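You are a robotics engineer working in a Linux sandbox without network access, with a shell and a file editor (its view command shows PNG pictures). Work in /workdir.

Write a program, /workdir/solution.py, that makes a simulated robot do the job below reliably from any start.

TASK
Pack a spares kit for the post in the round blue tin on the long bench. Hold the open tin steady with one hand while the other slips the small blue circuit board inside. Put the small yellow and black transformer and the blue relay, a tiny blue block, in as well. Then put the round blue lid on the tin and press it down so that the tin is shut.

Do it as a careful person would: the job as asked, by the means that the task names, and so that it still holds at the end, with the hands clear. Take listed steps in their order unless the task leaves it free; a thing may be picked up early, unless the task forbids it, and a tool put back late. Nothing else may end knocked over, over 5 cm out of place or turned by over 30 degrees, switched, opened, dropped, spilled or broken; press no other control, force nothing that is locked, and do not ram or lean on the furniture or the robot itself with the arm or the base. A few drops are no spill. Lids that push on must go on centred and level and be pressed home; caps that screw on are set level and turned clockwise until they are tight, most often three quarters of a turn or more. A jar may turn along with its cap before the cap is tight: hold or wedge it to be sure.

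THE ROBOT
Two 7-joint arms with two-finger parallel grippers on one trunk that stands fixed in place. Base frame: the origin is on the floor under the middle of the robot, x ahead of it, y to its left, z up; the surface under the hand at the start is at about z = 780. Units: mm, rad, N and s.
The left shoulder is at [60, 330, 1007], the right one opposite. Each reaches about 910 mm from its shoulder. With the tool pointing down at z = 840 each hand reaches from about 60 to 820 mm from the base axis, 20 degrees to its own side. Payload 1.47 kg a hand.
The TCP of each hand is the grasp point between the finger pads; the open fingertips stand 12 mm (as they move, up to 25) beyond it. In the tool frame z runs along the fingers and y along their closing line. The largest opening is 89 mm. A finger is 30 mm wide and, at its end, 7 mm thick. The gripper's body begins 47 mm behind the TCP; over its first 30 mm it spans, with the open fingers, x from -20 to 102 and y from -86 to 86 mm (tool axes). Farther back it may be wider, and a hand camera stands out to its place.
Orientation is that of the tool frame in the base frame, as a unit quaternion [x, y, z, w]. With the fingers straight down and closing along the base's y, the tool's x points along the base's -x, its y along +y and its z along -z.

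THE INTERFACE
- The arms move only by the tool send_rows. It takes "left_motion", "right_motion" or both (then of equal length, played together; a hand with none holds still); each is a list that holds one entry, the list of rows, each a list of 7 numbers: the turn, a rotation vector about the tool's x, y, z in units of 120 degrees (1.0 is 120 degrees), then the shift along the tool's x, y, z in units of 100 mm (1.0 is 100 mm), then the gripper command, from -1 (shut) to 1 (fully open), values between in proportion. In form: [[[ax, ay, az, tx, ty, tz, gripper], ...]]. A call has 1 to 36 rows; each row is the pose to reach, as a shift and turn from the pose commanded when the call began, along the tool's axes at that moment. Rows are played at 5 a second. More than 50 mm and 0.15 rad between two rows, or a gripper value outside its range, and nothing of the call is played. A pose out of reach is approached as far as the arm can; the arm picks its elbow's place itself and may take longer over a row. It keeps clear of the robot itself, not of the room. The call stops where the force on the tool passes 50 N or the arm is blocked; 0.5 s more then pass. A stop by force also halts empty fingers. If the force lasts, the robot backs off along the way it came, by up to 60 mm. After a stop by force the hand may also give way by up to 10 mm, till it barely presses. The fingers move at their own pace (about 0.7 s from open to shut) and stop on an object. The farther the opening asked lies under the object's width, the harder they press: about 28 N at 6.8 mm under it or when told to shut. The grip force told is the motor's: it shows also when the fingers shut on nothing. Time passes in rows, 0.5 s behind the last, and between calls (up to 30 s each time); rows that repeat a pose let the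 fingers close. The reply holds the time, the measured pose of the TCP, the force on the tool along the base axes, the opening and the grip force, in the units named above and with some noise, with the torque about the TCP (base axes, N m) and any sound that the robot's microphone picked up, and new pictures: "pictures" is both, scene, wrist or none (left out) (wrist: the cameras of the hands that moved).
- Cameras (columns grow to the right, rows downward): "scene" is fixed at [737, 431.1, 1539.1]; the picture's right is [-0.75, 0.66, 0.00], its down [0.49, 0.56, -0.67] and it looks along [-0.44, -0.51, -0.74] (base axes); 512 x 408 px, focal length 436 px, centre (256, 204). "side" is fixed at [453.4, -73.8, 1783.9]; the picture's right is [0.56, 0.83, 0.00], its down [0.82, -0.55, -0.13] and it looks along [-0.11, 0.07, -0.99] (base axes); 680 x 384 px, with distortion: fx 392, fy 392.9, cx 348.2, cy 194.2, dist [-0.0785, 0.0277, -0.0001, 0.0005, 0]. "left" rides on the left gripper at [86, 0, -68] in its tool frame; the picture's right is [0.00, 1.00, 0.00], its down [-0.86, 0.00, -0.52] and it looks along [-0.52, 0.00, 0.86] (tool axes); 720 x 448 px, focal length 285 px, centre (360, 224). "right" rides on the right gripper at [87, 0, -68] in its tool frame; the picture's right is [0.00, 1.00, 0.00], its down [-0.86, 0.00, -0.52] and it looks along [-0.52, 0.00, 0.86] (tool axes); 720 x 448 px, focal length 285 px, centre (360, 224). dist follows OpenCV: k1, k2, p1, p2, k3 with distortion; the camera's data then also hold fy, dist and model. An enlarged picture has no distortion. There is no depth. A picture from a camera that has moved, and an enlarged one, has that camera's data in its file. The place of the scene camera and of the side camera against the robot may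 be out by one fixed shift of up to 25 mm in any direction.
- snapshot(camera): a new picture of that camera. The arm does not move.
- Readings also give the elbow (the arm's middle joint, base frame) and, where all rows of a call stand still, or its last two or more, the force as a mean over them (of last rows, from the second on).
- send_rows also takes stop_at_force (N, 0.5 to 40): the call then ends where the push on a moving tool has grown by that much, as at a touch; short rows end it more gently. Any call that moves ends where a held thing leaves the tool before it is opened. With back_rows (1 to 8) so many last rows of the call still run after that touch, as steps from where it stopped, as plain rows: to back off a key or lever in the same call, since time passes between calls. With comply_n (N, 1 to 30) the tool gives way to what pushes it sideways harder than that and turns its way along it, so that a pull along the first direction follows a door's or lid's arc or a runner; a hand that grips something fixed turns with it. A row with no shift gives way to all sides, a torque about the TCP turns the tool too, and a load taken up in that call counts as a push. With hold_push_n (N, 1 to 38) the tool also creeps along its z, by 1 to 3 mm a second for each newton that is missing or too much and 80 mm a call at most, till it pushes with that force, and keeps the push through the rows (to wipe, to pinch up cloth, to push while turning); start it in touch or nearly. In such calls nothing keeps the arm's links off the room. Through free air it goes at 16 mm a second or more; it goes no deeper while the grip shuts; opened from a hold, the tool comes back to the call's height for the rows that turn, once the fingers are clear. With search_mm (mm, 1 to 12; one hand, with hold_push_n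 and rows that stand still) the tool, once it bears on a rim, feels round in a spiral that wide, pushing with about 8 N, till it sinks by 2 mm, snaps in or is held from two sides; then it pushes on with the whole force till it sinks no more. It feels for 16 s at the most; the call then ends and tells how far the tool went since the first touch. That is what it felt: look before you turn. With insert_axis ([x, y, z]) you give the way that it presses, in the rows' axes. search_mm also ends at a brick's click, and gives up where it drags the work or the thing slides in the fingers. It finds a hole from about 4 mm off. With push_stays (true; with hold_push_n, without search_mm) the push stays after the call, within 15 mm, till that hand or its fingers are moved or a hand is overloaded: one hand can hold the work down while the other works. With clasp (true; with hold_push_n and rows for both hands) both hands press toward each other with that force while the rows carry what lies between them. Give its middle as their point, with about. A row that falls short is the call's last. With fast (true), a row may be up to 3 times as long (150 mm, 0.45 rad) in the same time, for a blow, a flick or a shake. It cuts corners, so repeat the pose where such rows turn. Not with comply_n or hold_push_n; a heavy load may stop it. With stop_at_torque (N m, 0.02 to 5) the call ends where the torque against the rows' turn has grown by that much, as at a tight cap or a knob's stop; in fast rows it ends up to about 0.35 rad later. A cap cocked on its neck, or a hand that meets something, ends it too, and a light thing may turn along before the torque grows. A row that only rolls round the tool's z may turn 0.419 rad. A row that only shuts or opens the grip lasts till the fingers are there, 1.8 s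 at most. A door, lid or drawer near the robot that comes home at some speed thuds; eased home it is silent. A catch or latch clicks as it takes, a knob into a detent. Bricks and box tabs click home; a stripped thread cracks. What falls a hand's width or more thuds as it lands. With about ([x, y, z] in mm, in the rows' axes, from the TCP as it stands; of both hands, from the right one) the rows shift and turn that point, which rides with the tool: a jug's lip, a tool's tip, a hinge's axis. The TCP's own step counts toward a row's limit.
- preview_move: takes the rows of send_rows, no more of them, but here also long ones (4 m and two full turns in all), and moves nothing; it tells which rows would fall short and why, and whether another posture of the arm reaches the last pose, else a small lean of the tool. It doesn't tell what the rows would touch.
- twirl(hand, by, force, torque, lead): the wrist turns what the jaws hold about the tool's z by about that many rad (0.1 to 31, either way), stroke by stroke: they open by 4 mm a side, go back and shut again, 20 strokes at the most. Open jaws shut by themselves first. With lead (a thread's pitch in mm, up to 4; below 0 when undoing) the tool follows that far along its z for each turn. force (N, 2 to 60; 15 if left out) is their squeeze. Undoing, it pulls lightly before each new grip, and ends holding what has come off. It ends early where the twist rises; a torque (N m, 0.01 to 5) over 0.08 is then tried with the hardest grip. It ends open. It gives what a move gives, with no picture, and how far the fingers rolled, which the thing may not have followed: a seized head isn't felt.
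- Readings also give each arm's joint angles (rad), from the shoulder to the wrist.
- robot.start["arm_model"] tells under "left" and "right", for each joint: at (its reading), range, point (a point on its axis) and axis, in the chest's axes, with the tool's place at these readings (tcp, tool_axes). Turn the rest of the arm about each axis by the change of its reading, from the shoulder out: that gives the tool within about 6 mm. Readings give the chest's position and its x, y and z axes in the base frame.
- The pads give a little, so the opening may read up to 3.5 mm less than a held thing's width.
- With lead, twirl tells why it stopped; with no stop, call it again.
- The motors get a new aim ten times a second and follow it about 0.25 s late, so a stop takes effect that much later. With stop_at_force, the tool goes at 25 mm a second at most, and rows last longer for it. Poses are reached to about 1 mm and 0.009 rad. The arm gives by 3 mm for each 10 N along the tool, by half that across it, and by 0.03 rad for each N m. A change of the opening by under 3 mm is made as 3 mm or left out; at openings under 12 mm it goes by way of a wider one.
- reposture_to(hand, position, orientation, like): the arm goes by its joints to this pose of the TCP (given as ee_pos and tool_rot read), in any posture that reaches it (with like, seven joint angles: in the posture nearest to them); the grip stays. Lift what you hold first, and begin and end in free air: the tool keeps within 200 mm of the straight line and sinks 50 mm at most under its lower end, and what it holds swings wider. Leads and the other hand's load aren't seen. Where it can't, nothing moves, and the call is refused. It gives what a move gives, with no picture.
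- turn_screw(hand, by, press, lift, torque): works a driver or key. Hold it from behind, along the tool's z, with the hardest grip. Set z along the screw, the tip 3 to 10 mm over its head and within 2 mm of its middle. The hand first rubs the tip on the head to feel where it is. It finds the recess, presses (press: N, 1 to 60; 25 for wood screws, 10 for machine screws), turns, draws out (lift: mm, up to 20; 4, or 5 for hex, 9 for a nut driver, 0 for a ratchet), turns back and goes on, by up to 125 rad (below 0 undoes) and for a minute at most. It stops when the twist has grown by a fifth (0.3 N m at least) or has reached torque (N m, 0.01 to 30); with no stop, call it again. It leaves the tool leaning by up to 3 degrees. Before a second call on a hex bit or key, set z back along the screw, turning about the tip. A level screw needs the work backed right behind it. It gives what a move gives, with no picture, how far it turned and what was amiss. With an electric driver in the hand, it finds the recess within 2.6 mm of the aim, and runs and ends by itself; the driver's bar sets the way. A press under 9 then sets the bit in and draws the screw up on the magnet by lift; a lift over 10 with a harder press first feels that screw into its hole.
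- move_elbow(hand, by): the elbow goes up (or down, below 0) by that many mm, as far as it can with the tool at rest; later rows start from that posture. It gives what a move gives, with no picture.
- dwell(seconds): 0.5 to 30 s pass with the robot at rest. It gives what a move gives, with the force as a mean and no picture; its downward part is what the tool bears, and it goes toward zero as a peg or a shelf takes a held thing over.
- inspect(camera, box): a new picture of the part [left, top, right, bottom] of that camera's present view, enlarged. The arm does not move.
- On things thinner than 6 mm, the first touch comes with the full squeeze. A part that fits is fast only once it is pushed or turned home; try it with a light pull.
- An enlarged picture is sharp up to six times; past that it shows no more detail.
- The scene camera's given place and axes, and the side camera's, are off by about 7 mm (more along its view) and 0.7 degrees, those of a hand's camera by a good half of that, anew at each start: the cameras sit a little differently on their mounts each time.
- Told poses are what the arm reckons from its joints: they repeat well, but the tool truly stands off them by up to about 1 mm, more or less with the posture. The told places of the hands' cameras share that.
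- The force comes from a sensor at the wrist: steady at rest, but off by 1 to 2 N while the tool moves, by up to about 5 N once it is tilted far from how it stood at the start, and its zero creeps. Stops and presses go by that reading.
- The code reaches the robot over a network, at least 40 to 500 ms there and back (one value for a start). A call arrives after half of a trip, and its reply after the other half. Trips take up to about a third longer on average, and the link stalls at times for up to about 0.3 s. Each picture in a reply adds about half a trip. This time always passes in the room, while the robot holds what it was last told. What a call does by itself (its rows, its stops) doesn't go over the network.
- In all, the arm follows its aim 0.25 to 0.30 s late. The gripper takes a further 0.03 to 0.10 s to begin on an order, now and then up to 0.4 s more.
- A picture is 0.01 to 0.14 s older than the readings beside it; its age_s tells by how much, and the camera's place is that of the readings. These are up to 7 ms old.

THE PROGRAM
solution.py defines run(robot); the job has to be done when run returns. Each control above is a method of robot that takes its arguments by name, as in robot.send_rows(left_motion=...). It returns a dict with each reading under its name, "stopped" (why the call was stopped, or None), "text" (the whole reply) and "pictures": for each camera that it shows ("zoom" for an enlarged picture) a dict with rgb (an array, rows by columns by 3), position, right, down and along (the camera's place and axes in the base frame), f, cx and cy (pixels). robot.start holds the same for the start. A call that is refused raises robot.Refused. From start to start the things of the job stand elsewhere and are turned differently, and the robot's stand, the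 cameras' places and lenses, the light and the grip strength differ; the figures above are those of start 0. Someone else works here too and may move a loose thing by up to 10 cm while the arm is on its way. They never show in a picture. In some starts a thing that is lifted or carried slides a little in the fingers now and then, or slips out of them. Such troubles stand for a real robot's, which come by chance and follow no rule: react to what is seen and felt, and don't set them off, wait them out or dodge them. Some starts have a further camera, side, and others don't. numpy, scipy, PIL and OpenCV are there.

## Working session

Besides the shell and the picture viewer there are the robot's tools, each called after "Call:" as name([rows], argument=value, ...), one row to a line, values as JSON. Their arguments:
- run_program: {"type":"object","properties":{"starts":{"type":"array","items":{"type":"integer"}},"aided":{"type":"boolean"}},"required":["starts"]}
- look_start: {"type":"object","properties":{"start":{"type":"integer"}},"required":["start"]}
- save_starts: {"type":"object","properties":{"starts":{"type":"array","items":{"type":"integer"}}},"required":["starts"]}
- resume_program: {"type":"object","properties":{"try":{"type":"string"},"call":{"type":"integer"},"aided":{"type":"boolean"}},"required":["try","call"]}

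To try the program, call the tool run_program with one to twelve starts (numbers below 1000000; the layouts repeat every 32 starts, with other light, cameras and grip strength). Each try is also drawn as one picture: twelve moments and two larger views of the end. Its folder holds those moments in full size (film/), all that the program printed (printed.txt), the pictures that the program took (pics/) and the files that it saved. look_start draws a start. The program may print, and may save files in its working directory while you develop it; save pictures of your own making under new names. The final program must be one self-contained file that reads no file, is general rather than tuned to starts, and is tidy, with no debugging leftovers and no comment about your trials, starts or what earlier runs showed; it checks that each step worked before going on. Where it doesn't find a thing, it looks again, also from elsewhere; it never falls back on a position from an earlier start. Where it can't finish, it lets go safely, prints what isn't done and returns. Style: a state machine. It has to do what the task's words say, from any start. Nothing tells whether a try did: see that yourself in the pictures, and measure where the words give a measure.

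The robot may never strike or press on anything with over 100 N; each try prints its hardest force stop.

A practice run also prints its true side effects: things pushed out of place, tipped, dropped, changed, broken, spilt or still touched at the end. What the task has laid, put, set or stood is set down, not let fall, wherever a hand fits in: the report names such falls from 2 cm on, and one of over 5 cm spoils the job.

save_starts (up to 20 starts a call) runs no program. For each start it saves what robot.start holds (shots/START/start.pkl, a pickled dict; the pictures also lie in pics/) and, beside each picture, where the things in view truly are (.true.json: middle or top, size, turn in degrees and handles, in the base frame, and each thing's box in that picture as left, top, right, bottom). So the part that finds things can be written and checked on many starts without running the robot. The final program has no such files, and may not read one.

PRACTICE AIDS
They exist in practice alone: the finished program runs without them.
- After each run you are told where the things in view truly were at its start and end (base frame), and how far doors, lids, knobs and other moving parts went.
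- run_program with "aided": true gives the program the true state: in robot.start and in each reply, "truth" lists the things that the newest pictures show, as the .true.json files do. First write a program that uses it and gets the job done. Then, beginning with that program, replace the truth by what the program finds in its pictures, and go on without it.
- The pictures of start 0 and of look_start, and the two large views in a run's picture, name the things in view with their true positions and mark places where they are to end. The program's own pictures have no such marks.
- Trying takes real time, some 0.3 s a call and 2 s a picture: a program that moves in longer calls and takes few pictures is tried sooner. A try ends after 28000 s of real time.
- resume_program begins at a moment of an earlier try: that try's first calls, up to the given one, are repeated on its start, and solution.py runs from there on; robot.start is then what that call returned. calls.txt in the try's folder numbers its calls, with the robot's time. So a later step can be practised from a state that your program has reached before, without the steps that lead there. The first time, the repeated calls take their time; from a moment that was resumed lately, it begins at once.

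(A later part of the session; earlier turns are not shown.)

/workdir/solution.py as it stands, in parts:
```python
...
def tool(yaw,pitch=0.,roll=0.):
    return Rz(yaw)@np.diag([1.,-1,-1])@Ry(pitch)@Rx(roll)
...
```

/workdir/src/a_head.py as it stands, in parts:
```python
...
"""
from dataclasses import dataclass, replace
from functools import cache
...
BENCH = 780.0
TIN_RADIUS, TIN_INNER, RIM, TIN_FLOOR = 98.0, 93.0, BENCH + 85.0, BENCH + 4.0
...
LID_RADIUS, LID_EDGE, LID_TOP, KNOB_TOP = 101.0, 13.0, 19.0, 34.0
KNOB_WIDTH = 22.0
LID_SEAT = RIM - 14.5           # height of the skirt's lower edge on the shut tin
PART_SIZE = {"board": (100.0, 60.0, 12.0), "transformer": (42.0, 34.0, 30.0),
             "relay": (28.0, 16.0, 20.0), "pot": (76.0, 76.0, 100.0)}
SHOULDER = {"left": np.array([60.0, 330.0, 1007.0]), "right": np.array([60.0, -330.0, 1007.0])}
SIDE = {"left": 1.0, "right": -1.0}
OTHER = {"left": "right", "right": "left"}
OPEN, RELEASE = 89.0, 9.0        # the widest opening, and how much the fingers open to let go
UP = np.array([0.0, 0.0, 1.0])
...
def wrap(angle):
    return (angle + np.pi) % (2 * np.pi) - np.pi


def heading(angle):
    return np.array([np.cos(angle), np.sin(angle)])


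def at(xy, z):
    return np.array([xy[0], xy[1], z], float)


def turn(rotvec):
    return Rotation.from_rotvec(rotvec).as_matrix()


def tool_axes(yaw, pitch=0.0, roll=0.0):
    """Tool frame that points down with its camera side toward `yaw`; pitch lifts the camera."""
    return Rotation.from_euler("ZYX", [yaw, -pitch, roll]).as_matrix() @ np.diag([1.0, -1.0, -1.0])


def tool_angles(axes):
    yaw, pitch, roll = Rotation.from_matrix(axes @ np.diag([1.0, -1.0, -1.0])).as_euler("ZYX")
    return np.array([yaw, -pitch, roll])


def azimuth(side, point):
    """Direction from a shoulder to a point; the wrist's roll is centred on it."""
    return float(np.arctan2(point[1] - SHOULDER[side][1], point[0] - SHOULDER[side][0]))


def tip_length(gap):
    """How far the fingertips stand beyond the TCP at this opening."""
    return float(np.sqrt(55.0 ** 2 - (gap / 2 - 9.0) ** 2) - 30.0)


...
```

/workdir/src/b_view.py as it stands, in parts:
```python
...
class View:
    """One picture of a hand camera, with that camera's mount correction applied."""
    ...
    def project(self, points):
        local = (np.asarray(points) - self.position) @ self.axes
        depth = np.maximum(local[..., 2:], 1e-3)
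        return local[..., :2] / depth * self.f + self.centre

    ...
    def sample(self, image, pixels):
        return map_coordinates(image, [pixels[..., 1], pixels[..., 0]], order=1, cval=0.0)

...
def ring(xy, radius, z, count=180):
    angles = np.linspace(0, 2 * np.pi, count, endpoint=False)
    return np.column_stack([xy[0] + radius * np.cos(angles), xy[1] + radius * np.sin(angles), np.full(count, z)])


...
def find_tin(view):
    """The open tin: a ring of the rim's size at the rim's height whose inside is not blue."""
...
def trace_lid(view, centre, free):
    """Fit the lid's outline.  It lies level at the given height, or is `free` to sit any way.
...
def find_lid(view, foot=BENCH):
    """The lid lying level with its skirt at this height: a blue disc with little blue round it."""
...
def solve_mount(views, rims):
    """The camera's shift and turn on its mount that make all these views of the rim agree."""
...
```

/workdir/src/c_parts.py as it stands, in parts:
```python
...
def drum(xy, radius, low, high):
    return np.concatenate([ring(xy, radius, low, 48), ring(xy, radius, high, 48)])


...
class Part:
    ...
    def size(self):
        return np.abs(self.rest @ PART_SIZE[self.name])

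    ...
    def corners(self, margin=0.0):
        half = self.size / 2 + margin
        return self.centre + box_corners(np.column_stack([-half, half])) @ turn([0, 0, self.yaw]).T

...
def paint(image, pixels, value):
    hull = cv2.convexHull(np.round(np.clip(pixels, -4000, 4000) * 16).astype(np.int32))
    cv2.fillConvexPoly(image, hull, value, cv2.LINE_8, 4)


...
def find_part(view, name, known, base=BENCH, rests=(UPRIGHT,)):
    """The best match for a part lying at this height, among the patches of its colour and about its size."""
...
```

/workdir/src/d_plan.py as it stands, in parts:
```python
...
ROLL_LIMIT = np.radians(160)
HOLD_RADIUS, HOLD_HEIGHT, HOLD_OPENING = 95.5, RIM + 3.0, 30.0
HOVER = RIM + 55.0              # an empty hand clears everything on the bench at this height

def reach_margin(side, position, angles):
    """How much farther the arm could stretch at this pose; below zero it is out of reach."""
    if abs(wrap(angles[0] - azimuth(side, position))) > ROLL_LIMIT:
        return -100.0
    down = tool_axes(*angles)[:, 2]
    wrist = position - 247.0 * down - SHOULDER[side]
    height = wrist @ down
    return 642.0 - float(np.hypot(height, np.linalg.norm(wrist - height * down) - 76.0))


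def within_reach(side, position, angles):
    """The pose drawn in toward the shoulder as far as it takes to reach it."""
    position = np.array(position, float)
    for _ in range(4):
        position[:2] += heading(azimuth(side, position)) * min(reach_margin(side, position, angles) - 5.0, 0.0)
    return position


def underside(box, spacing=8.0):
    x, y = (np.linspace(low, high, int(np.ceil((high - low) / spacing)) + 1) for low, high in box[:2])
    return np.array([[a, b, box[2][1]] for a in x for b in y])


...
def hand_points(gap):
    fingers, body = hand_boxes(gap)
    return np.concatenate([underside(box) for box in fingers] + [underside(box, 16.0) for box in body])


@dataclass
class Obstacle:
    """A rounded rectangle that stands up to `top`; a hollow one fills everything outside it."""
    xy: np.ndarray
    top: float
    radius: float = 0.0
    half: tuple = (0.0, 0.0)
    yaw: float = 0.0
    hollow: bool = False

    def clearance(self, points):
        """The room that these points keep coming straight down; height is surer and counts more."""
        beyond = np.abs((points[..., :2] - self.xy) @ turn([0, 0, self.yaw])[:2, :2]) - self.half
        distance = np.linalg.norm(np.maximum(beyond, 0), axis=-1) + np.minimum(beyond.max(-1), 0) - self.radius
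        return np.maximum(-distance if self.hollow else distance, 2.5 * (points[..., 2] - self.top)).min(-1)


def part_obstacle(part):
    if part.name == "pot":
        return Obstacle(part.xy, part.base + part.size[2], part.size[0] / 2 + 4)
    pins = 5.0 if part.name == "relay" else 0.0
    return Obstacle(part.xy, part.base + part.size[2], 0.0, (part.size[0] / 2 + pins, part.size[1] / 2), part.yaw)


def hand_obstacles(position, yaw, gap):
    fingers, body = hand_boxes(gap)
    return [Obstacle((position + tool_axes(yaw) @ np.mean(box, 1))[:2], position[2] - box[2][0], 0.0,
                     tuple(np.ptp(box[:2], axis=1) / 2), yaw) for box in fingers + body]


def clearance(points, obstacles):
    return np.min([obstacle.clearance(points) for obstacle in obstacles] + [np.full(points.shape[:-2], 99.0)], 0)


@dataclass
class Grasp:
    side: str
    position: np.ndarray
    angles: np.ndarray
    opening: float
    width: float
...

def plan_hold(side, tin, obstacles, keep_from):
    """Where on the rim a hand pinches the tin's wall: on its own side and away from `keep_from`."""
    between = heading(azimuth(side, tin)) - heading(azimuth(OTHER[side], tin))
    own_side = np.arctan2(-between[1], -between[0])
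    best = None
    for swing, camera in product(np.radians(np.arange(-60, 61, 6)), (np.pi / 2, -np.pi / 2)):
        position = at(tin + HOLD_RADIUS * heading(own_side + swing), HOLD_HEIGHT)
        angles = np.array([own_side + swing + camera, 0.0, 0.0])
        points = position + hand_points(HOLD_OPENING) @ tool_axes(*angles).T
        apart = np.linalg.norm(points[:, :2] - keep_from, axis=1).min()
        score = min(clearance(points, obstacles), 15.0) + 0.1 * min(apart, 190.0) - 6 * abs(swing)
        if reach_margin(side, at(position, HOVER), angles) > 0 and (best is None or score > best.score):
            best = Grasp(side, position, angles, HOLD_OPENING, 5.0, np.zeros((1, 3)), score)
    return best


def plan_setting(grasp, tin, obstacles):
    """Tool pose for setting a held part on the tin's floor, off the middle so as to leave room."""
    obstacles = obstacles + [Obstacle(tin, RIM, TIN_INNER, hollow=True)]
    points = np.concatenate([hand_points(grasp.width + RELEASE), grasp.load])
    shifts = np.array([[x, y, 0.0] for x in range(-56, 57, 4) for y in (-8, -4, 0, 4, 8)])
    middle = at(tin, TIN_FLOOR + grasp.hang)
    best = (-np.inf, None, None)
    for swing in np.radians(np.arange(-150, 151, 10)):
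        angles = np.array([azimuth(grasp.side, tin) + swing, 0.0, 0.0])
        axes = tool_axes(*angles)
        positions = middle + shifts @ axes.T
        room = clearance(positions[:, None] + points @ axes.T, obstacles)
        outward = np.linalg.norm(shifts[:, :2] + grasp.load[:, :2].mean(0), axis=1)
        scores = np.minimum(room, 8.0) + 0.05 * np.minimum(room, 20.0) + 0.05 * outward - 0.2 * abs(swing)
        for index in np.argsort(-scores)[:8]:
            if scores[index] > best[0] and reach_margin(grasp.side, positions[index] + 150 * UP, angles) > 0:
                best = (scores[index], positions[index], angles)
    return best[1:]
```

```bash
cd /workdir; python - <<'E'
p='src/d_plan.py'; s=open(p).read()
a=s.index("@dataclass\nclass Grasp"); b=s.index("def plan_hold")
s=s[:a]+'''@dataclass
class Grasp:
    side: str
    position: np.ndarray
    angles: np.ndarray
    opening: float
    width: float
    load: np.ndarray            # points of the held thing's underside, in the tool frame
    score: float = 0.0
    awkward: bool = False       # too far off centre or too tilted to set the part in the tin

    @property
    def hang(self):
        """How far the load hangs below the TCP."""
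        return float(-(self.load @ tool_axes(*self.angles)[2]).min())

    def points(self, gap):
        return np.concatenate([hand_points(gap), self.load])


def plan_grasp(side, part, obstacles):
    """The way of taking a part that leaves the hand most room, or None if it is out of reach."""
    lifts = [1.5] if part.name == "board" else [0.4 * part.size[2], 0.2 * part.size[2]]
    overhang = 7.0 if part.name == "transformer" else 0.0       # lets it go nearer to the tin's wall
    bottom = part.centre + underside([(-half, half) for half in part.size / 2 * [1, 1, -1]]) @ turn([0, 0, part.yaw]).T
    best = None
    for quarter, pitch, slide in product(range(4), np.radians([0, 12, 24]), range(-28, 29, 7)):
        length, width = part.size[quarter % 2], part.size[1 - quarter % 2]
        if width > OPEN - 15 or abs(slide) > length / 3:
            continue
        angles = np.array([part.yaw + quarter * np.pi / 2, pitch, 0.0])
        axes = tool_axes(*angles)
        awkward = pitch > 0 or abs(slide) > 10
        for lift, spare in product(lifts, (20, 14, 9)):
            tips = at(part.xy + slide * heading(angles[0]), part.base + max(lift, 1.5 + 15 * np.sin(pitch)))
            position = tips - tip_length(width) * axes[:, 2]
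            if reach_margin(side, at(position, HOVER), angles) < 0:
                continue
            room = clearance(position + hand_points(width + spare) @ axes.T, obstacles)
            score = (min(room, 12.0) / 2 + min(room, spare / 2) - 0.1 * abs(abs(slide) - overhang) - 10 * pitch
                     - 5 * awkward - 4 * (width > length) - 0.5 * (lift != lifts[0])
                     - 0.5 * abs(wrap(angles[0] - azimuth(side, position))))
            if best is None or score > best.score:
                best = Grasp(side, position, angles, width + spare, width, (bottom - position) @ axes, score, awkward)
    return best


def plan_shift(grasp, obstacles):
    """Tool position for setting an awkwardly held part down in the open, nearer to the robot's middle."""
    shifts = np.array([at(distance * heading(angle), 0) for distance in (30, 60, 90, 120)
                       for angle in np.radians(np.arange(0, 360, 20))])
    positions = grasp.position + shifts
    room = clearance(positions[:, None] + grasp.points(grasp.opening) @ tool_axes(*grasp.angles).T, obstacles)
    upright = [azimuth(grasp.side, grasp.position), 0.0, 0.0]
    reach = np.array([reach_margin(grasp.side, at(position, HOVER), upright) for position in positions])
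    astray = np.linalg.norm(positions[:, :2] - WORK_MIDDLE, axis=1)
    return positions[np.argmax(np.minimum(room, 35.0) + np.minimum(reach, 25.0) - 0.1 * astray)]


'''+s[b:]
s=s.replace("    points = np.concatenate([hand_points(grasp.width + RELEASE), grasp.load])\n","    points = grasp.points(grasp.width + RELEASE)\n")
s=s.replace("HOVER = RIM + 55.0 ","WORK_MIDDLE = np.array([550.0, 0.0])\nHOVER = RIM + 55.0 ")
open(p,'w').write(s)
E
cat > src/e_arm.py <<'E'


# --------------------------------------------------------------------- motion

class Setback(Exception):
    """A step didn't work; the message says how."""


class Arm:
    """One arm with its hand and camera.  Orientations are the yaw, pitch and roll of `tool_axes`."""

    def __init__(self, robot, side):
        self.robot, self.side = robot, side
        self.mount = np.zeros(6)
        self.held = None        # the grasp with which it carries something
        self.sounds = []
        self._read(robot.start)
        self.opening = self.gap

    def _read(self, reply):
        self.position = np.array(reply[f"{self.side}_ee_pos"], float)
        self.axes = Rotation.from_quat(reply[f"{self.side}_tool_rot"]).as_matrix()
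        self.force = np.array(reply[f"{self.side}_force"], float)
        self.gap = float(reply[f"{self.side}_finger_gap"])
        self.angles = tool_angles(self.axes)
        wrist = azimuth(self.side, self.position) + SIDE[self.side] * reply[f"{self.side}_joint angles"][6]
        self.angles[0] = wrist + wrap(self.angles[0] - wrist)
        self.sounds += re.findall(r"snap|pop", str(reply.get("heard", "")))
        return reply

    def look(self):
        picture = self._read(self.robot.snapshot(camera=self.side))["pictures"][self.side]
        return View(picture, self.mount, self.position, self.axes, self.gap)

    def rest(self):
        """Stand still for a moment; returns the upward force on the tool."""
        self._read(self.robot.dwell(seconds=0.5))
        return self.force[2]

    def play(self, poses, touch=None):
        """Run through poses (position, axes).  Returns whether a force of `touch` ended that early."""
        for first in range(0, len(poses), 20):
            rows = [[*Rotation.from_matrix(self.axes.T @ axes).as_rotvec() / np.radians(120),
                     *self.axes.T @ (position - self.position) / 100, np.clip(2 * self.opening / OPEN - 1, -1, 1)]
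                    for position, axes in poses[first:first + 20]]
            request = {f"{self.side}_motion": [np.array(rows).tolist()], **({"stop_at_force": touch} if touch else {})}
            stopped = self._read(self.robot.send_rows(**request))["stopped"]
            if self.held and self.gap < self.held.width / 2:
                raise Setback("it slipped out of the fingers")
            if stopped and "left the tool" in stopped:
                return self.move(poses[-1][0], tool_angles(poses[-1][1]), 10.0, touch)
            if stopped and touch:
                return True
            if stopped:
                raise Setback(f"the {self.side} arm was stopped: {stopped}")
        return False

    def move(self, position, angles=None, pace=40.0, touch=None):
        """Go in a straight line, `pace` mm a row.  Returns whether a touch ended the move."""
        goal = np.array(self.angles if angles is None else angles, float)
        if angles is not None:
            ahead = azimuth(self.side, position)
            goal[0] = ahead + wrap(goal[0] - ahead)
        shift, swing = position - self.position, goal - self.angles
        count = int(max(np.linalg.norm(shift) / pace, np.abs(swing).sum() / 0.13)) + 1
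        touched = self.play([(self.position + share * shift, tool_axes(*self.angles + share * swing))
                             for share in np.arange(1, count + 1) / count], touch)
        if not touched and np.linalg.norm(position - self.position) > 12:
            raise Setback(f"the {self.side} arm fell short")
        return touched

    def settle(self, position, angles):
        """Take out what a move has left over."""
        for _ in range(2):
            twist = Rotation.from_matrix(self.axes.T @ tool_axes(*angles)).magnitude()
            if np.linalg.norm(position - self.position) > 0.6 or twist > 0.005:
                self.move(position, angles)

    def rise(self, height):
        if self.position[2] < height - 3:
            self.move(at(self.position, height), pace=20.0)

    def travel(self, position, angles, opening=None):
        """Go to a pose above the things on the bench, first rising clear of them."""
        self.rise(self.safe_height)
        if opening is not None:
            self.opening = opening
        self.move(position, angles, 30.0 if self.held else 40.0)

    @property
    def safe_height(self):
        return HOVER + (self.held.hang - 15.0 if self.held else 0.0)

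    def lower(self, position, angles, touch=4.0):
        """Come straight down, ready to stop at a touch.  Returns whether there was one."""
        return self.move(position, angles, 5.0, touch)

    def feel_down(self, expected, angles, touch=3.0):
        """Come down gently on what should be met at the expected position; returns how much higher it was."""
        if not self.lower(expected + 8 * UP, angles):
            self.move(expected - 6 * UP, angles, 1.2, touch)
        return self.position[2] - expected[2]

    def set_fingers(self, opening):
        self.opening = opening
        self.play([(self.position, self.axes)] * 3)

    def let_go(self):
        self.held = None
        self.set_fingers(min(self.gap + RELEASE, OPEN))

    def park(self):
        place = np.array([260.0, 500.0 * SIDE[self.side], 1080.0])
        if np.linalg.norm(place - self.position) > 10:
            self.travel(place, [0.0, 0.0, 0.0], OPEN)
E
cat > src/f_job.py <<'E'


# -------------------------------------------------------------- state machine

PACKING_ORDER = ("board", "transformer", "relay")
GOOD_MATCH = {"board": 0.41, "transformer": 0.53, "relay": 0.56, "pot": 0.55}
# Places to look from (x, y to the arm's own side, z) and the camera's side in degrees.
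OUTLOOKS = [((420, 150, 1120), 180), ((580, 100, 1080), 0), ((480, 280, 1060), -90), ((600, 220, 1000), 90),
            ((330, 60, 1080), 0), ((560, 0, 1000), -100)]
LOOK_HEIGHT = RIM + 105.0       # from here a camera sees the tin's whole rim and floor
HOOK_TILT, HOOK_LEAD, HOOK_DEPTH, HOOK_PULL = np.radians(6), 7.0, 6.0, 5.0
MOST_SETBACKS = 14


class Job:
    """Each state is a method that does one step, checks it and returns the next state."""

    def __init__(self, robot):
        self.robot = robot
        self.arms = {side: Arm(robot, side) for side in SIDE}
        self.calibrated = set()
        self.tin = self.lid = None      # their middles
        self.lid_foot = BENCH
        self.loose = {}                 # parts on the bench and the pot, by name
        self.packed = {}                # parts in the tin, placed relative to its middle
        self.tumbled = set()            # parts that may lie on another side
        self.task = None                # name of what is being moved
        self.grasp = self.hold = None
        self.shut = False
        self.setbacks = 0

    def run(self):
        state = self.start
        while state:
            try:
                state = state()
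            except (Setback, self.robot.Refused) as trouble:
                self.setbacks += 1
                print(f"{state.__name__} ({self.task}): {trouble}")
                if state == self.finish and self.setbacks > MOST_SETBACKS + 2:
                    break
                state = self.recover if self.setbacks <= MOST_SETBACKS else self.finish
        self.report()

    def report(self):
        undone = [f"the {name} is not in the tin" for name in PACKING_ORDER if name not in self.packed]
        undone += [] if self.shut else ["the tin is not shut"]
        print("Not done: " + "; ".join(undone) + "." if undone else "The kit is packed and the tin is shut.")

    # ---- what is known about the bench

    def rests(self, name):
        return (UPRIGHT,) + (TOPPLED[name] if name in self.tumbled else ())

    def bench_pixels(self, view):
        known = view.clear.copy()
        if self.tin is not None:
            paint(known, view.project(drum(self.tin, TIN_RADIUS + 3, BENCH, RIM + 2)), 0.0)
        if self.lid is not None:
            paint(known, view.project(drum(self.lid, LID_RADIUS + 3, self.lid_foot, self.lid_foot + 16)), 0.0)
        return known

    def observe(self, arm):
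        """Take a picture and bring up to date whatever it shows; returns the names of what was seen."""
        view = arm.look()
        seen = set()
        tin, lid = find_tin(view), find_lid(view)
        if tin:
            self.tin = tin.xy
            seen.add("tin")
        if lid:
            self.lid = lid.xy
            seen.add("lid")
        known = self.bench_pixels(view)
        for name in ("pot",) + tuple(name for name in PACKING_ORDER if name not in self.packed):
            old, new = self.loose.get(name), find_part(view, name, known, BENCH, self.rests(name))
            if new and new.match > GOOD_MATCH[name]:
                gone = old and np.all(view.sample(known, view.project(old.corners())) > 0.5)
                if not old or gone or new.match > old.match or np.linalg.norm(new.xy - old.xy) < 25:
                    self.loose[name] = new
                    seen.add(name)
                paint(known, view.project(new.corners(1.0)), 0.0)
        return seen

    def search(self, *names):
        """Look from one place after another until these things have been seen."""
        missing = set(names)
        for (place, yaw), side in product(OUTLOOKS, SIDE):
            arm = self.arms[side]
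            self.make_room(arm)
            ahead = azimuth(side, [place[0], place[1] * SIDE[side]])
            angles = [ahead + np.clip(wrap(np.radians(yaw) * SIDE[side] - ahead), -ROLL_LIMIT, ROLL_LIMIT) * 0.99, 0, 0]
            arm.travel(within_reach(side, np.multiply(place, [1, SIDE[side], 1]), angles), angles, OPEN)
            missing -= self.observe(arm)
            if not missing:
                return
            self.tumbled |= missing & set(PACKING_ORDER)
        raise Setback("could not find the " + " and the ".join(sorted(missing)))

    def obstacles(self, without=None):
        things = [part_obstacle(part) for name, part in self.loose.items() if name != without]
        if without != "tin":
            things.append(Obstacle(self.tin, RIM, TIN_RADIUS))
        if without != "lid" and self.lid is not None:
            things += [Obstacle(self.lid, self.lid_foot + LID_TOP, LID_RADIUS),
                       Obstacle(self.lid, self.lid_foot + KNOB_TOP, KNOB_WIDTH / 2)]
        return things

    def holder_obstacles(self):
        return hand_obstacles(self.hold.position, self.hold.angles[0], self.hold.width) if self.hold else []

    def make_room(self, arm):
        """Park the other hand, unless it is holding the tin."""
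        if not self.hold:
            self.arms[OTHER[arm.side]].park()

    def look_at_tin(self, arm, swing=0.0, height=LOOK_HEIGHT):
        """Look into the tin from above, following it if it has been moved.  Returns the view and the rim."""
        for attempt in range(3):
            angles = [azimuth(arm.side, self.tin) + (swing if attempt < 2 else swing / 2 + 1.0), 0.0, 0.0]
            arm.travel(within_reach(arm.side, at(self.tin, height + 40 * (attempt == 2)), angles), angles)
            view = arm.look()
            rim = find_tin(view)
            if rim:
                moved, self.tin = np.linalg.norm(rim.xy - self.tin), rim.xy
                if moved < 30 or attempt == 2:
                    return view, rim
        self.tin = None
        raise Setback("the tin is not where it was")

    def contents(self, view, names, carried=None):
        """Which of these parts the view shows inside the tin."""
        known = np.zeros_like(view.clear)
        paint(known, view.project(ring(self.tin, TIN_INNER, RIM)), 1.0)
        known *= view.clear
        if carried is not None:
            paint(known, view.project(carried), 0.0)
        found = {}
        for name in names:
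            part = find_part(view, name, known, TIN_FLOOR, (UPRIGHT,) + TOPPLED[name])
            if part and part.match > 0.8 * GOOD_MATCH[name] and np.linalg.norm(part.xy - self.tin) < TIN_INNER:
                found[name] = replace(part, xy=part.xy - self.tin)
                paint(known, view.project(part.corners()), 0.0)
        return found

    # ---- getting ready

    def start(self):
        for arm in self.arms.values():
            self.observe(arm)
        return self.choose

    def choose(self):
        """Go on with the first thing that isn't done."""
        if self.tin is None:
            self.search("tin")
        if len(self.calibrated) < 2:
            return self.calibrate
        self.task = next((name for name in PACKING_ORDER if name not in self.packed), "lid")
        if self.task == "lid":
            return self.pick_lid
        if self.task not in self.loose:
            self.search(self.task)
        return self.plan_board if self.task == "board" else self.plan_part

    def calibrate(self):
        """Find how a camera sits on its mount from views of the rim, and test that on one more."""
        arm = self.arms[next(side for side in SIDE if side not in self.calibrated)]
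        self.task = f"{arm.side} camera"
        self.make_room(arm)
        arm.opening = OPEN
        sense = np.sign(wrap(arm.angles[0] - azimuth(arm.side, arm.position))) or 1.0
        views, rims = zip(*[self.look_at_tin(arm, sense * np.radians(swing), RIM + height)
                            for swing, height in ((110, 135), (0, 135), (-110, 135), (-55, 65))])
        mount, middle, scatter = solve_mount(views, rims)
        if scatter > 0.7:
            raise Setback("the views of the tin disagree")
        arm.mount = mount
        if np.linalg.norm(self.look_at_tin(arm)[1].xy - middle) > 2.5:
            raise Setback("the tin moved while it was measured")
        self.calibrated.add(arm.side)
        arm.travel(within_reach(arm.side, [540, 120 * SIDE[arm.side], 1080], [0, 0, 0]), [0, 0, 0])
        self.observe(arm)
        return self.choose

    # ---- the parts

    def plan_board(self):
        """Choose which hand holds the tin, and where, so that the other has a free way to the board."""
        board, options = self.loose["board"], []
        for side in SIDE:
            hold = plan_hold(OTHER[side], self.tin, self.obstacles("tin"), board.xy)
            grasp = hold and plan_grasp(side, board, self.obstacles("board")
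                                        + hand_obstacles(hold.position, hold.angles[0], hold.width))
            if grasp and reach_margin(side, at(self.tin, HOVER + 20), [azimuth(side, self.tin), 0, 0]) > -20:
                line = np.linspace(SHOULDER[side][:2], board.xy, 40)
                apart = np.linalg.norm(line - hold.position[:2], axis=1).min()
                options.append((grasp.score + 0.05 * min(apart, 220.0), grasp))
        if not options:
            del self.loose["board"]
            raise Setback("it is out of reach")
        self.grasp = max(options, key=lambda option: option[0])[1]
        return self.pick_part if self.grasp.awkward else self.hold_tin

    def hold_tin(self):
        arm = self.arms[OTHER[self.grasp.side]]
        self.make_room(arm)
        self.look_at_tin(arm)
        self.observe(arm)
        hold = plan_hold(arm.side, self.tin, self.obstacles("tin"), self.loose["board"].xy)
        if not hold:
            raise Setback("the tin is out of reach")
        arm.travel(at(hold.position, HOVER), hold.angles, hold.opening)
        arm.settle(at(hold.position, HOVER), hold.angles)
        if arm.lower(hold.position, hold.angles):
            raise Setback("a finger met something above the rim")
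        arm.set_fingers(0.0)
        self.hold = hold
        if not 2.0 < arm.gap < 9.0:
            raise Setback("the fingers missed the wall")
        return self.pick_part

    def plan_part(self):
        grasps = [plan_grasp(side, self.loose[self.task], self.obstacles(self.task)) for side in SIDE]
        if not any(grasps):
            del self.loose[self.task]
            raise Setback("it is out of reach")

        def merit(grasp):
            to_tin = reach_margin(grasp.side, at(self.tin, LOOK_HEIGHT), [azimuth(grasp.side, self.tin), 0, 0])
            return grasp.score + 0.01 * reach_margin(grasp.side, grasp.position, grasp.angles) + 0.3 * min(to_tin, 0)

        self.grasp = max(filter(None, grasps), key=merit)
        return self.pick_part

    def pick_part(self):
        arm, name = self.arms[self.grasp.side], self.task
        self.make_room(arm)
        for _ in range(4):
            grasp = self.grasp
            arm.travel(at(grasp.position, HOVER), grasp.angles, OPEN)
            if name not in self.observe(arm):
                del self.loose[name]
                raise Setback("it is not where it was seen")
            self.grasp = plan_grasp(arm.side, self.loose[name], self.obstacles(name) + self.holder_obstacles())
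            if not self.grasp:
                raise Setback("it is out of this hand's reach")
            if np.linalg.norm(self.grasp.position - grasp.position) < 20:
                break
        grasp = self.grasp
        arm.travel(at(grasp.position, HOVER), grasp.angles, grasp.opening)
        arm.settle(at(grasp.position, HOVER), grasp.angles)
        if arm.lower(grasp.position, grasp.angles) and arm.position[2] > grasp.position[2] + 2:
            raise Setback("a finger met something on the way down")
        arm.set_fingers(0.0)
        if not grasp.width - 5 < arm.gap < grasp.width + 7:
            raise Setback(f"the fingers shut to {arm.gap:.0f} mm")
        arm.held = grasp
        del self.loose[name]
        self.tumbled.add(name)
        arm.rise(arm.safe_height)
        return self.shift_part if grasp.awkward else self.place_part

    def shift_part(self):
        """Set the part down in the open, to take it again with a better grip."""
        arm = self.arms[self.grasp.side]
        self.grasp.position = plan_shift(self.grasp, self.obstacles() + self.holder_obstacles())
        self.put_back(arm)
        self.observe(arm)
        self.release_tin()
        return self.choose

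    def place_part(self):
        arm, grasp = self.arms[self.grasp.side], self.grasp
        if not self.hold:
            view, _ = self.look_at_tin(arm)
            carried = arm.position + np.concatenate([grasp.load * 1.2, grasp.load * [1.3, 1.3, -0.3]]) @ arm.axes.T
            self.packed.update(self.contents(view, list(self.packed), carried))
        inside = [part_obstacle(replace(part, xy=part.xy + self.tin)) for part in self.packed.values()]
        position, angles = plan_setting(grasp, self.tin, inside + self.holder_obstacles())
        if position is None:
            raise Setback("the tin is out of this hand's reach")
        above = at(position, arm.safe_height)
        if self.hold:
            away = self.tin - self.hold.position[:2]
            arm.travel(within_reach(arm.side, above + at(0.8 * away, 0), angles), angles)
            holder = self.arms[self.hold.side]
            holder.rest()
            if holder.gap < 2.0:
                raise Setback("the tin is no longer held")
        arm.travel(above, angles)
        arm.settle(above, angles)
        if arm.feel_down(position, angles) > 18:
            raise Setback("it met something above the tin's floor")
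        arm.let_go()
        arm.rise(HOVER + 10)
        if self.hold:
            arm.move(arm.position + at(0.8 * away, 0))
            self.release_tin()
        return self.check_part

    def release_tin(self):
        if self.hold:
            holder, self.hold = self.arms[self.hold.side], None
            holder.set_fingers(HOLD_OPENING)
            holder.park()

    def check_part(self):
        arm = self.arms[self.grasp.side]
        arm.opening = OPEN
        for swing in (0.0, 1.6, -1.6):
            view, _ = self.look_at_tin(arm, swing)
            self.packed.update(self.contents(view, [*self.packed, self.task]))
            if self.task in self.packed:
                return self.choose
        raise Setback("it does not show in the tin")

    # ---- the lid

    def pick_lid(self):
        if self.lid is None:
            self.search("lid")

        def least_reach(side):
            return min(reach_margin(side, at(xy, HOVER + 30), [azimuth(side, xy), 0, 0]) for xy in (self.lid, self.tin))

        arm = self.arms[max(SIDE, key=least_reach)]
        self.make_room(arm)
        arm.opening = OPEN
        self.look_at_tin(arm)
        for _ in range(3):
            angles = np.array([azimuth(arm.side, self.tin), 0.0, 0.0])
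            arm.travel(within_reach(arm.side, at(self.lid, HOVER + 20), angles), angles)
            lid, before = find_lid(arm.look()), self.lid
            self.lid = lid and lid.xy
            if not lid:
                raise Setback("it is not where it was seen")
            if np.linalg.norm(lid.xy - before) < 25:
                break
        position = at(self.lid, self.lid_foot + LID_TOP + 3.0 + tip_length(KNOB_WIDTH))
        load = (ring(self.lid, LID_RADIUS, self.lid_foot, 24) - position) @ tool_axes(*angles)
        self.grasp = Grasp(arm.side, position, angles, 50.0, KNOB_WIDTH, load)
        arm.travel(at(position, HOVER), angles, self.grasp.opening)
        arm.settle(at(position, HOVER), angles)
        if arm.lower(position, angles) and arm.position[2] > position[2] + 3:
            raise Setback("a finger met something on the way down")
        arm.set_fingers(0.0)
        if abs(arm.gap - KNOB_WIDTH) > 4:
            raise Setback(f"the fingers shut to {arm.gap:.0f} mm")
        arm.held, self.lid = self.grasp, None
        return self.fit_lid

    def lid_in_hand(self, arm):
        """The middle of the held lid's lower edge and its axis, in the tool frame."""
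        middle = arm.held.load.mean(0)
        traced = trace_lid(arm.look(), arm.position + arm.axes @ middle, True)
        if not traced or traced[2] < 0.15:
            return middle, np.array([0.0, 0.0, -1.0])
        return (traced[0] - arm.position) @ arm.axes, traced[1] @ arm.axes

    def fit_lid(self):
        """Hook the tilted lid's low edge over the wall, draw it against the wall, level it and lower it."""
        arm, angles = self.arms[self.grasp.side], self.grasp.angles
        arm.travel(at(self.tin, arm.safe_height), angles)
        middle, axis = self.lid_in_hand(arm)
        level = Rotation.align_vectors([UP], [tool_axes(*angles) @ axis])[0].as_matrix() @ tool_axes(*angles)
        low_side = at(heading(angles[0] - np.pi / 2), 0)

        def pose(lead, height, tilt):
            tilted = turn(np.cross(UP, low_side) * tilt)
            low_point = at(self.tin, RIM + height) + (lead + LID_RADIUS) * low_side
            return low_point - tilted @ (LID_RADIUS * low_side + level @ middle), tilted @ level

        def sweep(start, end, count):
            return [pose(*values) for values in np.linspace(start, end, count + 1)[1:]]

        poised, dipped = (HOOK_LEAD, 14.0, HOOK_TILT), (HOOK_LEAD, -HOOK_DEPTH, HOOK_TILT)
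        hooked, levelled = (-HOOK_PULL, -HOOK_DEPTH, HOOK_TILT), (-HOOK_PULL, -HOOK_DEPTH, 0.0)
        eased = (1.5 - HOOK_PULL, -HOOK_DEPTH - 2, 0.0)
        position, axes = pose(*poised)
        touched = arm.lower(position, tool_angles(axes))
        if not touched:
            arm.settle(position, tool_angles(axes))
            touched = (arm.play(sweep(poised, dipped, 8), 4.0) or arm.play(sweep(dipped, hooked, 6), 10.0)
                       or arm.play(sweep(hooked, levelled, 7) + [pose(*eased)], 10.0))
        position, axes = pose(eased[0], LID_SEAT - RIM, 0.0)
        if not touched:
            arm.move(position - 5 * UP, tool_angles(axes), 1.0, 4.0)
        if abs(arm.position[2] - position[2]) > 4:
            raise Setback("it did not go over the rim")
        self.lid, self.lid_foot = (arm.position + arm.axes @ middle)[:2], LID_SEAT
        self.tin = self.lid
        arm.move(arm.position + 0.8 * UP)
        arm.held = None
        arm.set_fingers(45.0)
        return self.press_lid

    def press_lid(self):
        """Press on the knob with shut fingertips, harder and harder until the lid snaps home."""
        arm, angles = self.arms[self.grasp.side], self.grasp.angles
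        knob = at(self.lid, LID_SEAT + KNOB_TOP + tip_length(0.0))
        arm.rise(knob[2] + 14)
        arm.set_fingers(0.0)
        arm.settle(knob + 14 * UP, angles)
        unloaded = arm.rest()
        higher = arm.feel_down(knob, angles)
        if abs(higher) > 5:
            raise Setback("the knob is not at the height of a seated lid")
        for _ in range(16):
            push = arm.rest() - unloaded
            if push > (15.0 if arm.sounds[-1:] == ["snap"] else 46.0):
                break
            arm.move(arm.position - 1.4 * UP, touch=20.0)
        arm.move(arm.position + 12 * UP, pace=3.0)
        return self.check_lid

    def check_lid(self):
        arm = self.arms[self.grasp.side]
        arm.travel(at(self.lid, LOOK_HEIGHT + 30), self.grasp.angles, OPEN)
        traced = trace_lid(arm.look(), at(self.lid, LID_SEAT), True)
        if not traced or traced[1][2] < np.cos(np.radians(3)) or abs(traced[0][2] - LID_SEAT) > 7:
            raise Setback("it does not sit level on the tin")
        self.shut = True
        return self.finish

    # ---- setbacks and the end

    def put_back(self, arm):
        """Set down on the bench what a hand carries, where it was taken from."""
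        grasp = arm.held
        arm.travel(at(grasp.position, arm.safe_height), grasp.angles)
        arm.feel_down(grasp.position, grasp.angles)
        arm.let_go()
        arm.rise(HOVER)

    def free_hands(self):
        for arm in self.arms.values():
            if self.hold and arm.side == self.hold.side:
                continue
            if arm.held and arm.gap > arm.held.width / 2:
                self.put_back(arm)
            arm.held = None
            if arm.opening == 0 and arm.position[2] < HOVER - 5 and arm.gap > 2:
                arm.let_go()
            arm.park()
        self.release_tin()

    def recover(self):
        """Let go of everything and see afresh where things are."""
        self.free_hands()
        self.search("tin")
        if self.task in PACKING_ORDER and self.task not in self.packed:
            arm = self.arms["right" if self.tin[1] < 0 else "left"]
            self.make_room(arm)
            view, _ = self.look_at_tin(arm)
            self.packed.update(self.contents(view, [*self.packed, self.task]))
        return self.choose

    def finish(self):
        self.free_hands()
        return None


def run(robot):
    Job(robot).run()
E
sed -i 's/^from dataclasses import dataclass, replace/import re\nfrom dataclasses import dataclass, replace/' src/a_head.py
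cat > dev/hook.py <<'E'


# ======== dev hook
import pickle as _pk, time as _tm, traceback as _tb
np.set_printoptions(precision=1,suppress=True,linewidth=220)
class _Proxy:
    def __init__(s,r): s._r=r; s.log=[]; s.T={}; s.f=open('dbg.txt','w'); s.state=''; s.job=None; s.n=0; s._t(r.start)
    def _t(s,r):
        for t in r.get('truth') or []:
            if t['centre'][2]!=806 or t['centre'][1]>-450: s.T[t['name']]=t
    def say(s,*a): print(*a,file=s.f,flush=True)
    def __getattr__(s,k):
        a=getattr(s._r,k)
        if k in('start','Refused'): return a
        def call(**kw):
            r=a(**kw); s._t(r); s.n+=1
            hs=[h for h in SIDE if h+'_motion' in kw or kw.get('camera')==h] or [s.job.grasp.side if s.job.grasp else 'left']
            h=hs[0]; ang=np.degrees(tool_angles(Rotation.from_quat(r[h+'_tool_rot']).as_matrix()))
            s.say(f"{s.n:3d} {r['clock']:.1f} {k[:5]} {h[0]} n{len(kw.get(h+'_motion',[[]])[0])} f{kw.get('stop_at_force')} p{np.array(r[h+'_ee_pos'])} a{ang} F{np.array(r[h+'_force'])} g{r[h+'_finger_gap']}",r.get('heard',''),r.get('stopped') or '')
            if k=='snapshot':
                s.log.append(dict(tag=s.state,n=s.n,cam=h,pic=r['pictures'][h],mount=s.job.arms[h].mount.copy(),st={k:v for k,v in r.items() if k not in('pictures','arm_model')}))
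                if r.get('truth'): s.say('      truth',[(t['name'][:7],t['centre'],t['yaw'],t['tilt']) for t in r['truth'] if t['name'] in('timing board','transformer','relay','biscuit tin','lid') and t['centre'][1]>-450])
            return r
        return call
def run(robot):
    p=_Proxy(robot); job=p.job=Job(p); g=globals()
    def wrapstate(name):
        f=getattr(job,name)
        def w(*a,**k):
            p.state=name; p.say('==',name,job.task)
            try: return f(*a,**k)
            except Setback as e: p.say('!! SETBACK',e); raise
        w.__name__=name; setattr(job,name,w)
    for n in 'start choose calibrate plan_board hold_tin plan_part pick_part shift_part place_part check_part pick_lid fit_lid press_lid check_lid recover finish'.split():
        if hasattr(job,n): wrapstate(n)
    def short(x):
        if isinstance(x,Part): return f"{x.name} {x.xy} yaw{np.degrees(x.yaw)%360:.0f} m{x.match:.2f} s{x.seen:.2f} size{x.size}"
        if isinstance(x,Circle): return f"{x.xy} r{x.radius:.1f} s{x.support:.2f}"
        if isinstance(x,Grasp): return f"{x.side} {x.position} {np.degrees(x.angles)} op{x.opening} w{x.width} sc{x.score:.1f} awk{x.awkward}"
        if isinstance(x,tuple): return ' '.join(short(y) for y in x)
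        if isinstance(x,np.ndarray): return np.array2string(x,precision=3 if np.abs(x).max()<=1 else 1)
        return str(x)
    def trace(name):
        f=g[name]
        def w(*a,**k):
            r=f(*a,**k)
            if r is not None: p.say('      ',name,short(r))
            return r
        g[name]=w
    for n in 'find_tin find_lid find_part trace_lid solve_mount plan_grasp plan_hold plan_setting plan_shift'.split(): trace(n)
    try: job.run()
    except Exception: _tb.print_exc(); p.say(_tb.format_exc())
    _pk.dump(p.log,open('log.pkl','wb'))
E
cat > mk.sh <<'E'
#!/bin/bash
cd /workdir
if [ "$1" = final ]; then cat src/*.py > solution.py; else cat src/*.py dev/hook.py > solution.py; fi
python -m py_compile solution.py && wc -l solution.py; python -m pyflakes solution.py 2>/dev/null
E
chmod +x mk.sh; ./mk.sh
```

```text
1269 solution.py
```

Call:
run_program(starts=[0,1,2], aided=true)

```text
start 0: the program ran to its end; ended at 0 s after 1 calls; force stops 0; side effects: none; picture: runs/011_start0/film.png
truly, at the start (base frame, mm): timing board middle [650.0, 22.0, 786.0], turned 148.0 degrees; biscuit tin middle [357.0, -101.0, 822.0], turned 85.0 degrees; transformer middle [542.0, 3.0, 795.0], turned -137.0 degrees; relay middle [531.0, -249.0, 790.0], turned -113.0 degrees; yellow pot middle [400.0, -340.0, 830.0], turned 180.0 degrees; lid middle [400.0, 150.0, 797.0], turned 180.0 degrees
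truly, at the end (base frame, mm): timing board middle [650.0, 22.0, 786.0], turned 148.0 degrees; biscuit tin middle [357.0, -101.0, 822.0], turned 85.0 degrees; transformer middle [542.0, 3.0, 795.0], turned -137.0 degrees; relay middle [531.0, -249.0, 790.0], turned -113.0 degrees; yellow pot middle [400.0, -340.0, 830.0], turned 180.0 degrees; lid middle [400.0, 150.0, 797.0], turned 180.0 degrees
Traceback (most recent call last):
  File "solution.py", line 1267, in run
    try: job.run()
         ~~~~~~~^^
  File "solution.py", line 787, in run
    state = state()
  File "solution.py", line 1247, in w
    try: return f(*a,**k)
                ~^^^^^^^^
  File "solution.py", line 901, in start
    self.observe(arm)
    ~~~~~~~~~~~~^^^^^
  File "solution.py", line 816, in observe
    view = arm.look()
  File "solution.py", line 668, in look
    picture = self._read(self.robot.snapshot(camera=self.side))["pictures"][self.side]
                         ~~~~~~~~~~~~~~~~~~~^^^^^^^^^^^^^^^^^^
  File "solution.py", line 1234, in call
    h=hs[0]; ang=np.degrees(tool_angles(Rotation.from_quat(r[h+'_tool_rot']).as_matrix()))
                                                           ~^^^^^^^^^^^^^^^
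KeyError: 'left_tool_rot'

start 1: the program ran to its end; ended at 0 s after 1 calls; force stops 0; side effects: none; picture: runs/011_start1/film.png
truly, at the start (base frame, mm): timing board middle [617.0, 31.0, 786.0], turned 169.0 degrees; biscuit tin middle [335.0, -46.0, 822.0], turned 106.0 degrees; transformer middle [640.0, 122.0, 795.0], turned 173.0 degrees; relay middle [539.0, -128.0, 790.0], turned 33.0 degrees; yellow pot middle [400.0, -240.0, 830.0], turned 180.0 degrees; lid middle [400.0, 250.0, 797.0], turned 180.0 degrees
truly, at the end (base frame, mm): timing board middle [617.0, 31.0, 786.0], turned 169.0 degrees; biscuit tin middle [335.0, -46.0, 822.0], turned 106.0 degrees; transformer middle [640.0, 122.0, 795.0], turned 173.0 degrees; relay middle [539.0, -128.0, 790.0], turned 33.0 degrees; yellow pot middle [400.0, -240.0, 830.0], turned 180.0 degrees; lid middle [400.0, 250.0, 797.0], turned 180.0 degrees
Traceback (most recent call last):
  File "solution.py", line 1267, in run
    try: job.run()
         ~~~~~~~^^
  File "solution.py", line 787, in run
    state = state()
  File "solution.py", line 1247, in w
    try: return f(*a,**k)
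                ~^^^^^^^^
  File "solution.py", line 901, in start
    self.observe(arm)
    ~~~~~~~~~~~~^^^^^
  File "solution.py", line 816, in observe
    view = arm.look()
  File "solution.py", line 668, in look
    picture = self._read(self.robot.snapshot(camera=self.side))["pictures"][self.side]
                         ~~~~~~~~~~~~~~~~~~~^^^^^^^^^^^^^^^^^^
  File "solution.py", line 1234, in call
    h=hs[0]; ang=np.degrees(tool_angles(Rotation.from_quat(r[h+'_tool_rot']).as_matrix()))
                                                           ~^^^^^^^^^^^^^^^
KeyError: 'left_tool_rot'

start 2: the program ran to its end; ended at 0 s after 1 calls; force stops 0; side effects: none; picture: runs/011_start2/film.png
truly, at the start (base frame, mm): timing board middle [623.0, -138.0, 786.0], turned 19.0 degrees; biscuit tin middle [413.0, -146.0, 822.0], turned 5.0 degrees; transformer middle [644.0, 76.0, 795.0], turned -68.0 degrees; relay middle [588.0, -28.0, 790.0], turned -41.0 degrees; yellow pot middle [400.0, -340.0, 830.0], turned 180.0 degrees; lid middle [400.0, 150.0, 797.0], turned 180.0 degrees
truly, at the end (base frame, mm): timing board middle [623.0, -138.0, 786.0], turned 19.0 degrees; biscuit tin middle [413.0, -146.0, 822.0], turned 5.0 degrees; transformer middle [644.0, 76.0, 795.0], turned -68.0 degrees; relay middle [588.0, -28.0, 790.0], turned -41.0 degrees; yellow pot middle [400.0, -340.0, 830.0], turned 180.0 degrees; lid middle [400.0, 150.0, 797.0], turned 180.0 degrees
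Traceback (most recent call last):
  File "solution.py", line 1267, in run
    try: job.run()
         ~~~~~~~^^
  File "solution.py", line 787, in run
    state = state()
  File "solution.py", line 1247, in w
    try: return f(*a,**k)
                ~^^^^^^^^
  File "solution.py", line 901, in start
    self.observe(arm)
    ~~~~~~~~~~~~^^^^^
  File "solution.py", line 816, in observe
    view = arm.look()
  File "solution.py", line 668, in look
    picture = self._read(self.robot.snapshot(camera=self.side))["pictures"][self.side]
                         ~~~~~~~~~~~~~~~~~~~^^^^^^^^^^^^^^^^^^
  File "solution.py", line 1234, in call
    h=hs[0]; ang=np.degrees(tool_angles(Rotation.from_quat(r[h+'_tool_rot']).as_matrix()))
                                                           ~^^^^^^^^^^^^^^^
KeyError: 'left_tool_rot'
```

```bash
cd /workdir; python - <<'E'
p='src/e_arm.py'; s=open(p).read()
s=s.replace('self._read(self.robot.snapshot(camera=self.side))["pictures"]','self.robot.snapshot(camera=self.side)["pictures"]')
open(p,'w').write(s)
p='dev/hook.py'; s=open(p).read()
s=s.replace("s.n=0; s._t(r.start)","s.n=0; s.st=dict(r.start); s._t(r.start)")
s=s.replace("r=a(**kw); s._t(r); s.n+=1","r0=a(**kw); s._t(r0); s.n+=1; s.st.pop('heard',0); s.st.pop('stopped',0); s.st.update(r0); r=s.st")
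s=s.replace("            return r\n        return call","            return r0\n        return call")
open(p,'w').write(s)
E
./mk.sh
```

```text
1269 solution.py
```

Call:
run_program(starts=[0,1,2], aided=true)

```text
start 0: the program ran to its end; ended at 1180 s after 556 calls; force stops 0; side effects: none; picture: runs/012_start0/film.png
truly, at the start (base frame, mm): timing board middle [650.0, 22.0, 786.0], turned 148.0 degrees; biscuit tin middle [357.0, -101.0, 822.0], turned 85.0 degrees; transformer middle [542.0, 3.0, 795.0], turned -137.0 degrees; relay middle [531.0, -249.0, 790.0], turned -113.0 degrees; yellow pot middle [400.0, -340.0, 830.0], turned 180.0 degrees; lid middle [400.0, 150.0, 797.0], turned 180.0 degrees
truly, at the end (base frame, mm): timing board middle [370.0, -73.0, 790.0], turned -106.0 degrees; biscuit tin middle [360.0, -99.0, 822.0], turned 86.0 degrees; transformer middle [349.0, -147.0, 799.0], turned -103.0 degrees; relay middle [306.0, -85.0, 794.0], turned 167.0 degrees; yellow pot middle [400.0, -340.0, 830.0], turned 180.0 degrees; power board middle [540.0, -630.0, 813.0], turned -87.0 degrees
check_lid (lid): it does not sit level on the tin
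pick_lid (lid): the tin is not where it was
pick_lid (lid): the tin is not where it was
pick_lid (lid): the tin is not where it was
pick_lid (lid): the tin is not where it was
pick_lid (lid): the tin is not where it was
pick_lid (lid): the tin is not where it was
pick_lid (lid): the tin is not where it was
pick_lid (lid): the tin is not where it was
pick_lid (lid): the tin is not where it was
pick_lid (lid): the tin is not where it was
pick_lid (lid): the tin is not where it was
pick_lid (lid): the tin is not where it was
pick_lid (lid): the tin is not where it was
pick_lid (lid): the tin is not where it was
Not done: the tin is not shut.

start 1: the program ran to its end; ended at 875 s after 428 calls; force stops 0; side effects: none; picture: runs/012_start1/film.png
truly, at the start (base frame, mm): timing board middle [617.0, 31.0, 786.0], turned 169.0 degrees; biscuit tin middle [335.0, -46.0, 822.0], turned 106.0 degrees; transformer middle [640.0, 122.0, 795.0], turned 173.0 degrees; relay middle [539.0, -128.0, 790.0], turned 33.0 degrees; yellow pot middle [400.0, -240.0, 830.0], turned 180.0 degrees; lid middle [400.0, 250.0, 797.0], turned 180.0 degrees
truly, at the end (base frame, mm): timing board middle [630.0, 61.0, 786.0], turned 170.0 degrees; biscuit tin middle [348.0, -66.0, 822.0], turned 97.0 degrees; transformer middle [649.0, 121.0, 795.0], turned 171.0 degrees; relay middle [539.0, -128.0, 790.0], turned 33.0 degrees; timing board middle [430.0, -710.0, 806.0], turned -85.0 degrees; yellow pot middle [400.0, -240.0, 830.0], turned 180.0 degrees; power board middle [540.0, -530.0, 813.0], turned -87.0 degrees; lid middle [400.0, 250.0, 797.0], turned 180.0 degrees
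pick_part (board): the fingers shut to 7 mm
pick_part (board): the fingers shut to 7 mm
pick_part (board): a finger met something on the way down
pick_part (board): the fingers shut to 7 mm
pick_part (board): the fingers shut to 7 mm
pick_part (board): the fingers shut to 7 mm
pick_part (board): a finger met something on the way down
pick_part (board): a finger met something on the way down
pick_part (board): a finger met something on the way down
pick_part (board): a finger met something on the way down
pick_part (board): a finger met something on the way down
pick_part (board): a finger met something on the way down
pick_part (board): a finger met something on the way down
pick_part (board): a finger met something on the way down
pick_part (board): a finger met something on the way down
Not done: the board is not in the tin; the transformer is not in the tin; the relay is not in the tin; the tin is not shut.

start 2: the program ran to its end; ended at 281 s after 150 calls; force stops 0; side effects: none; picture: runs/012_start2/film.png
truly, at the start (base frame, mm): timing board middle [623.0, -138.0, 786.0], turned 19.0 degrees; biscuit tin middle [413.0, -146.0, 822.0], turned 5.0 degrees; transformer middle [644.0, 76.0, 795.0], turned -68.0 degrees; relay middle [588.0, -28.0, 790.0], turned -41.0 degrees; yellow pot middle [400.0, -340.0, 830.0], turned 180.0 degrees; lid middle [400.0, 150.0, 797.0], turned 180.0 degrees
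truly, at the end (base frame, mm): timing board middle [422.0, -169.0, 790.0], turned -73.0 degrees; biscuit tin middle [419.0, -140.0, 822.0], turned 9.0 degrees; transformer middle [406.0, -89.0, 799.0], turned -74.0 degrees; relay middle [469.0, -126.0, 794.0], turned 17.0 degrees; yellow pot middle [400.0, -340.0, 830.0], turned 180.0 degrees; power board middle [540.0, -630.0, 813.0], turned -87.0 degrees; lid middle [419.0, -140.0, 869.0], turned -180.0 degrees
The kit is packed and the tin is shut.
```

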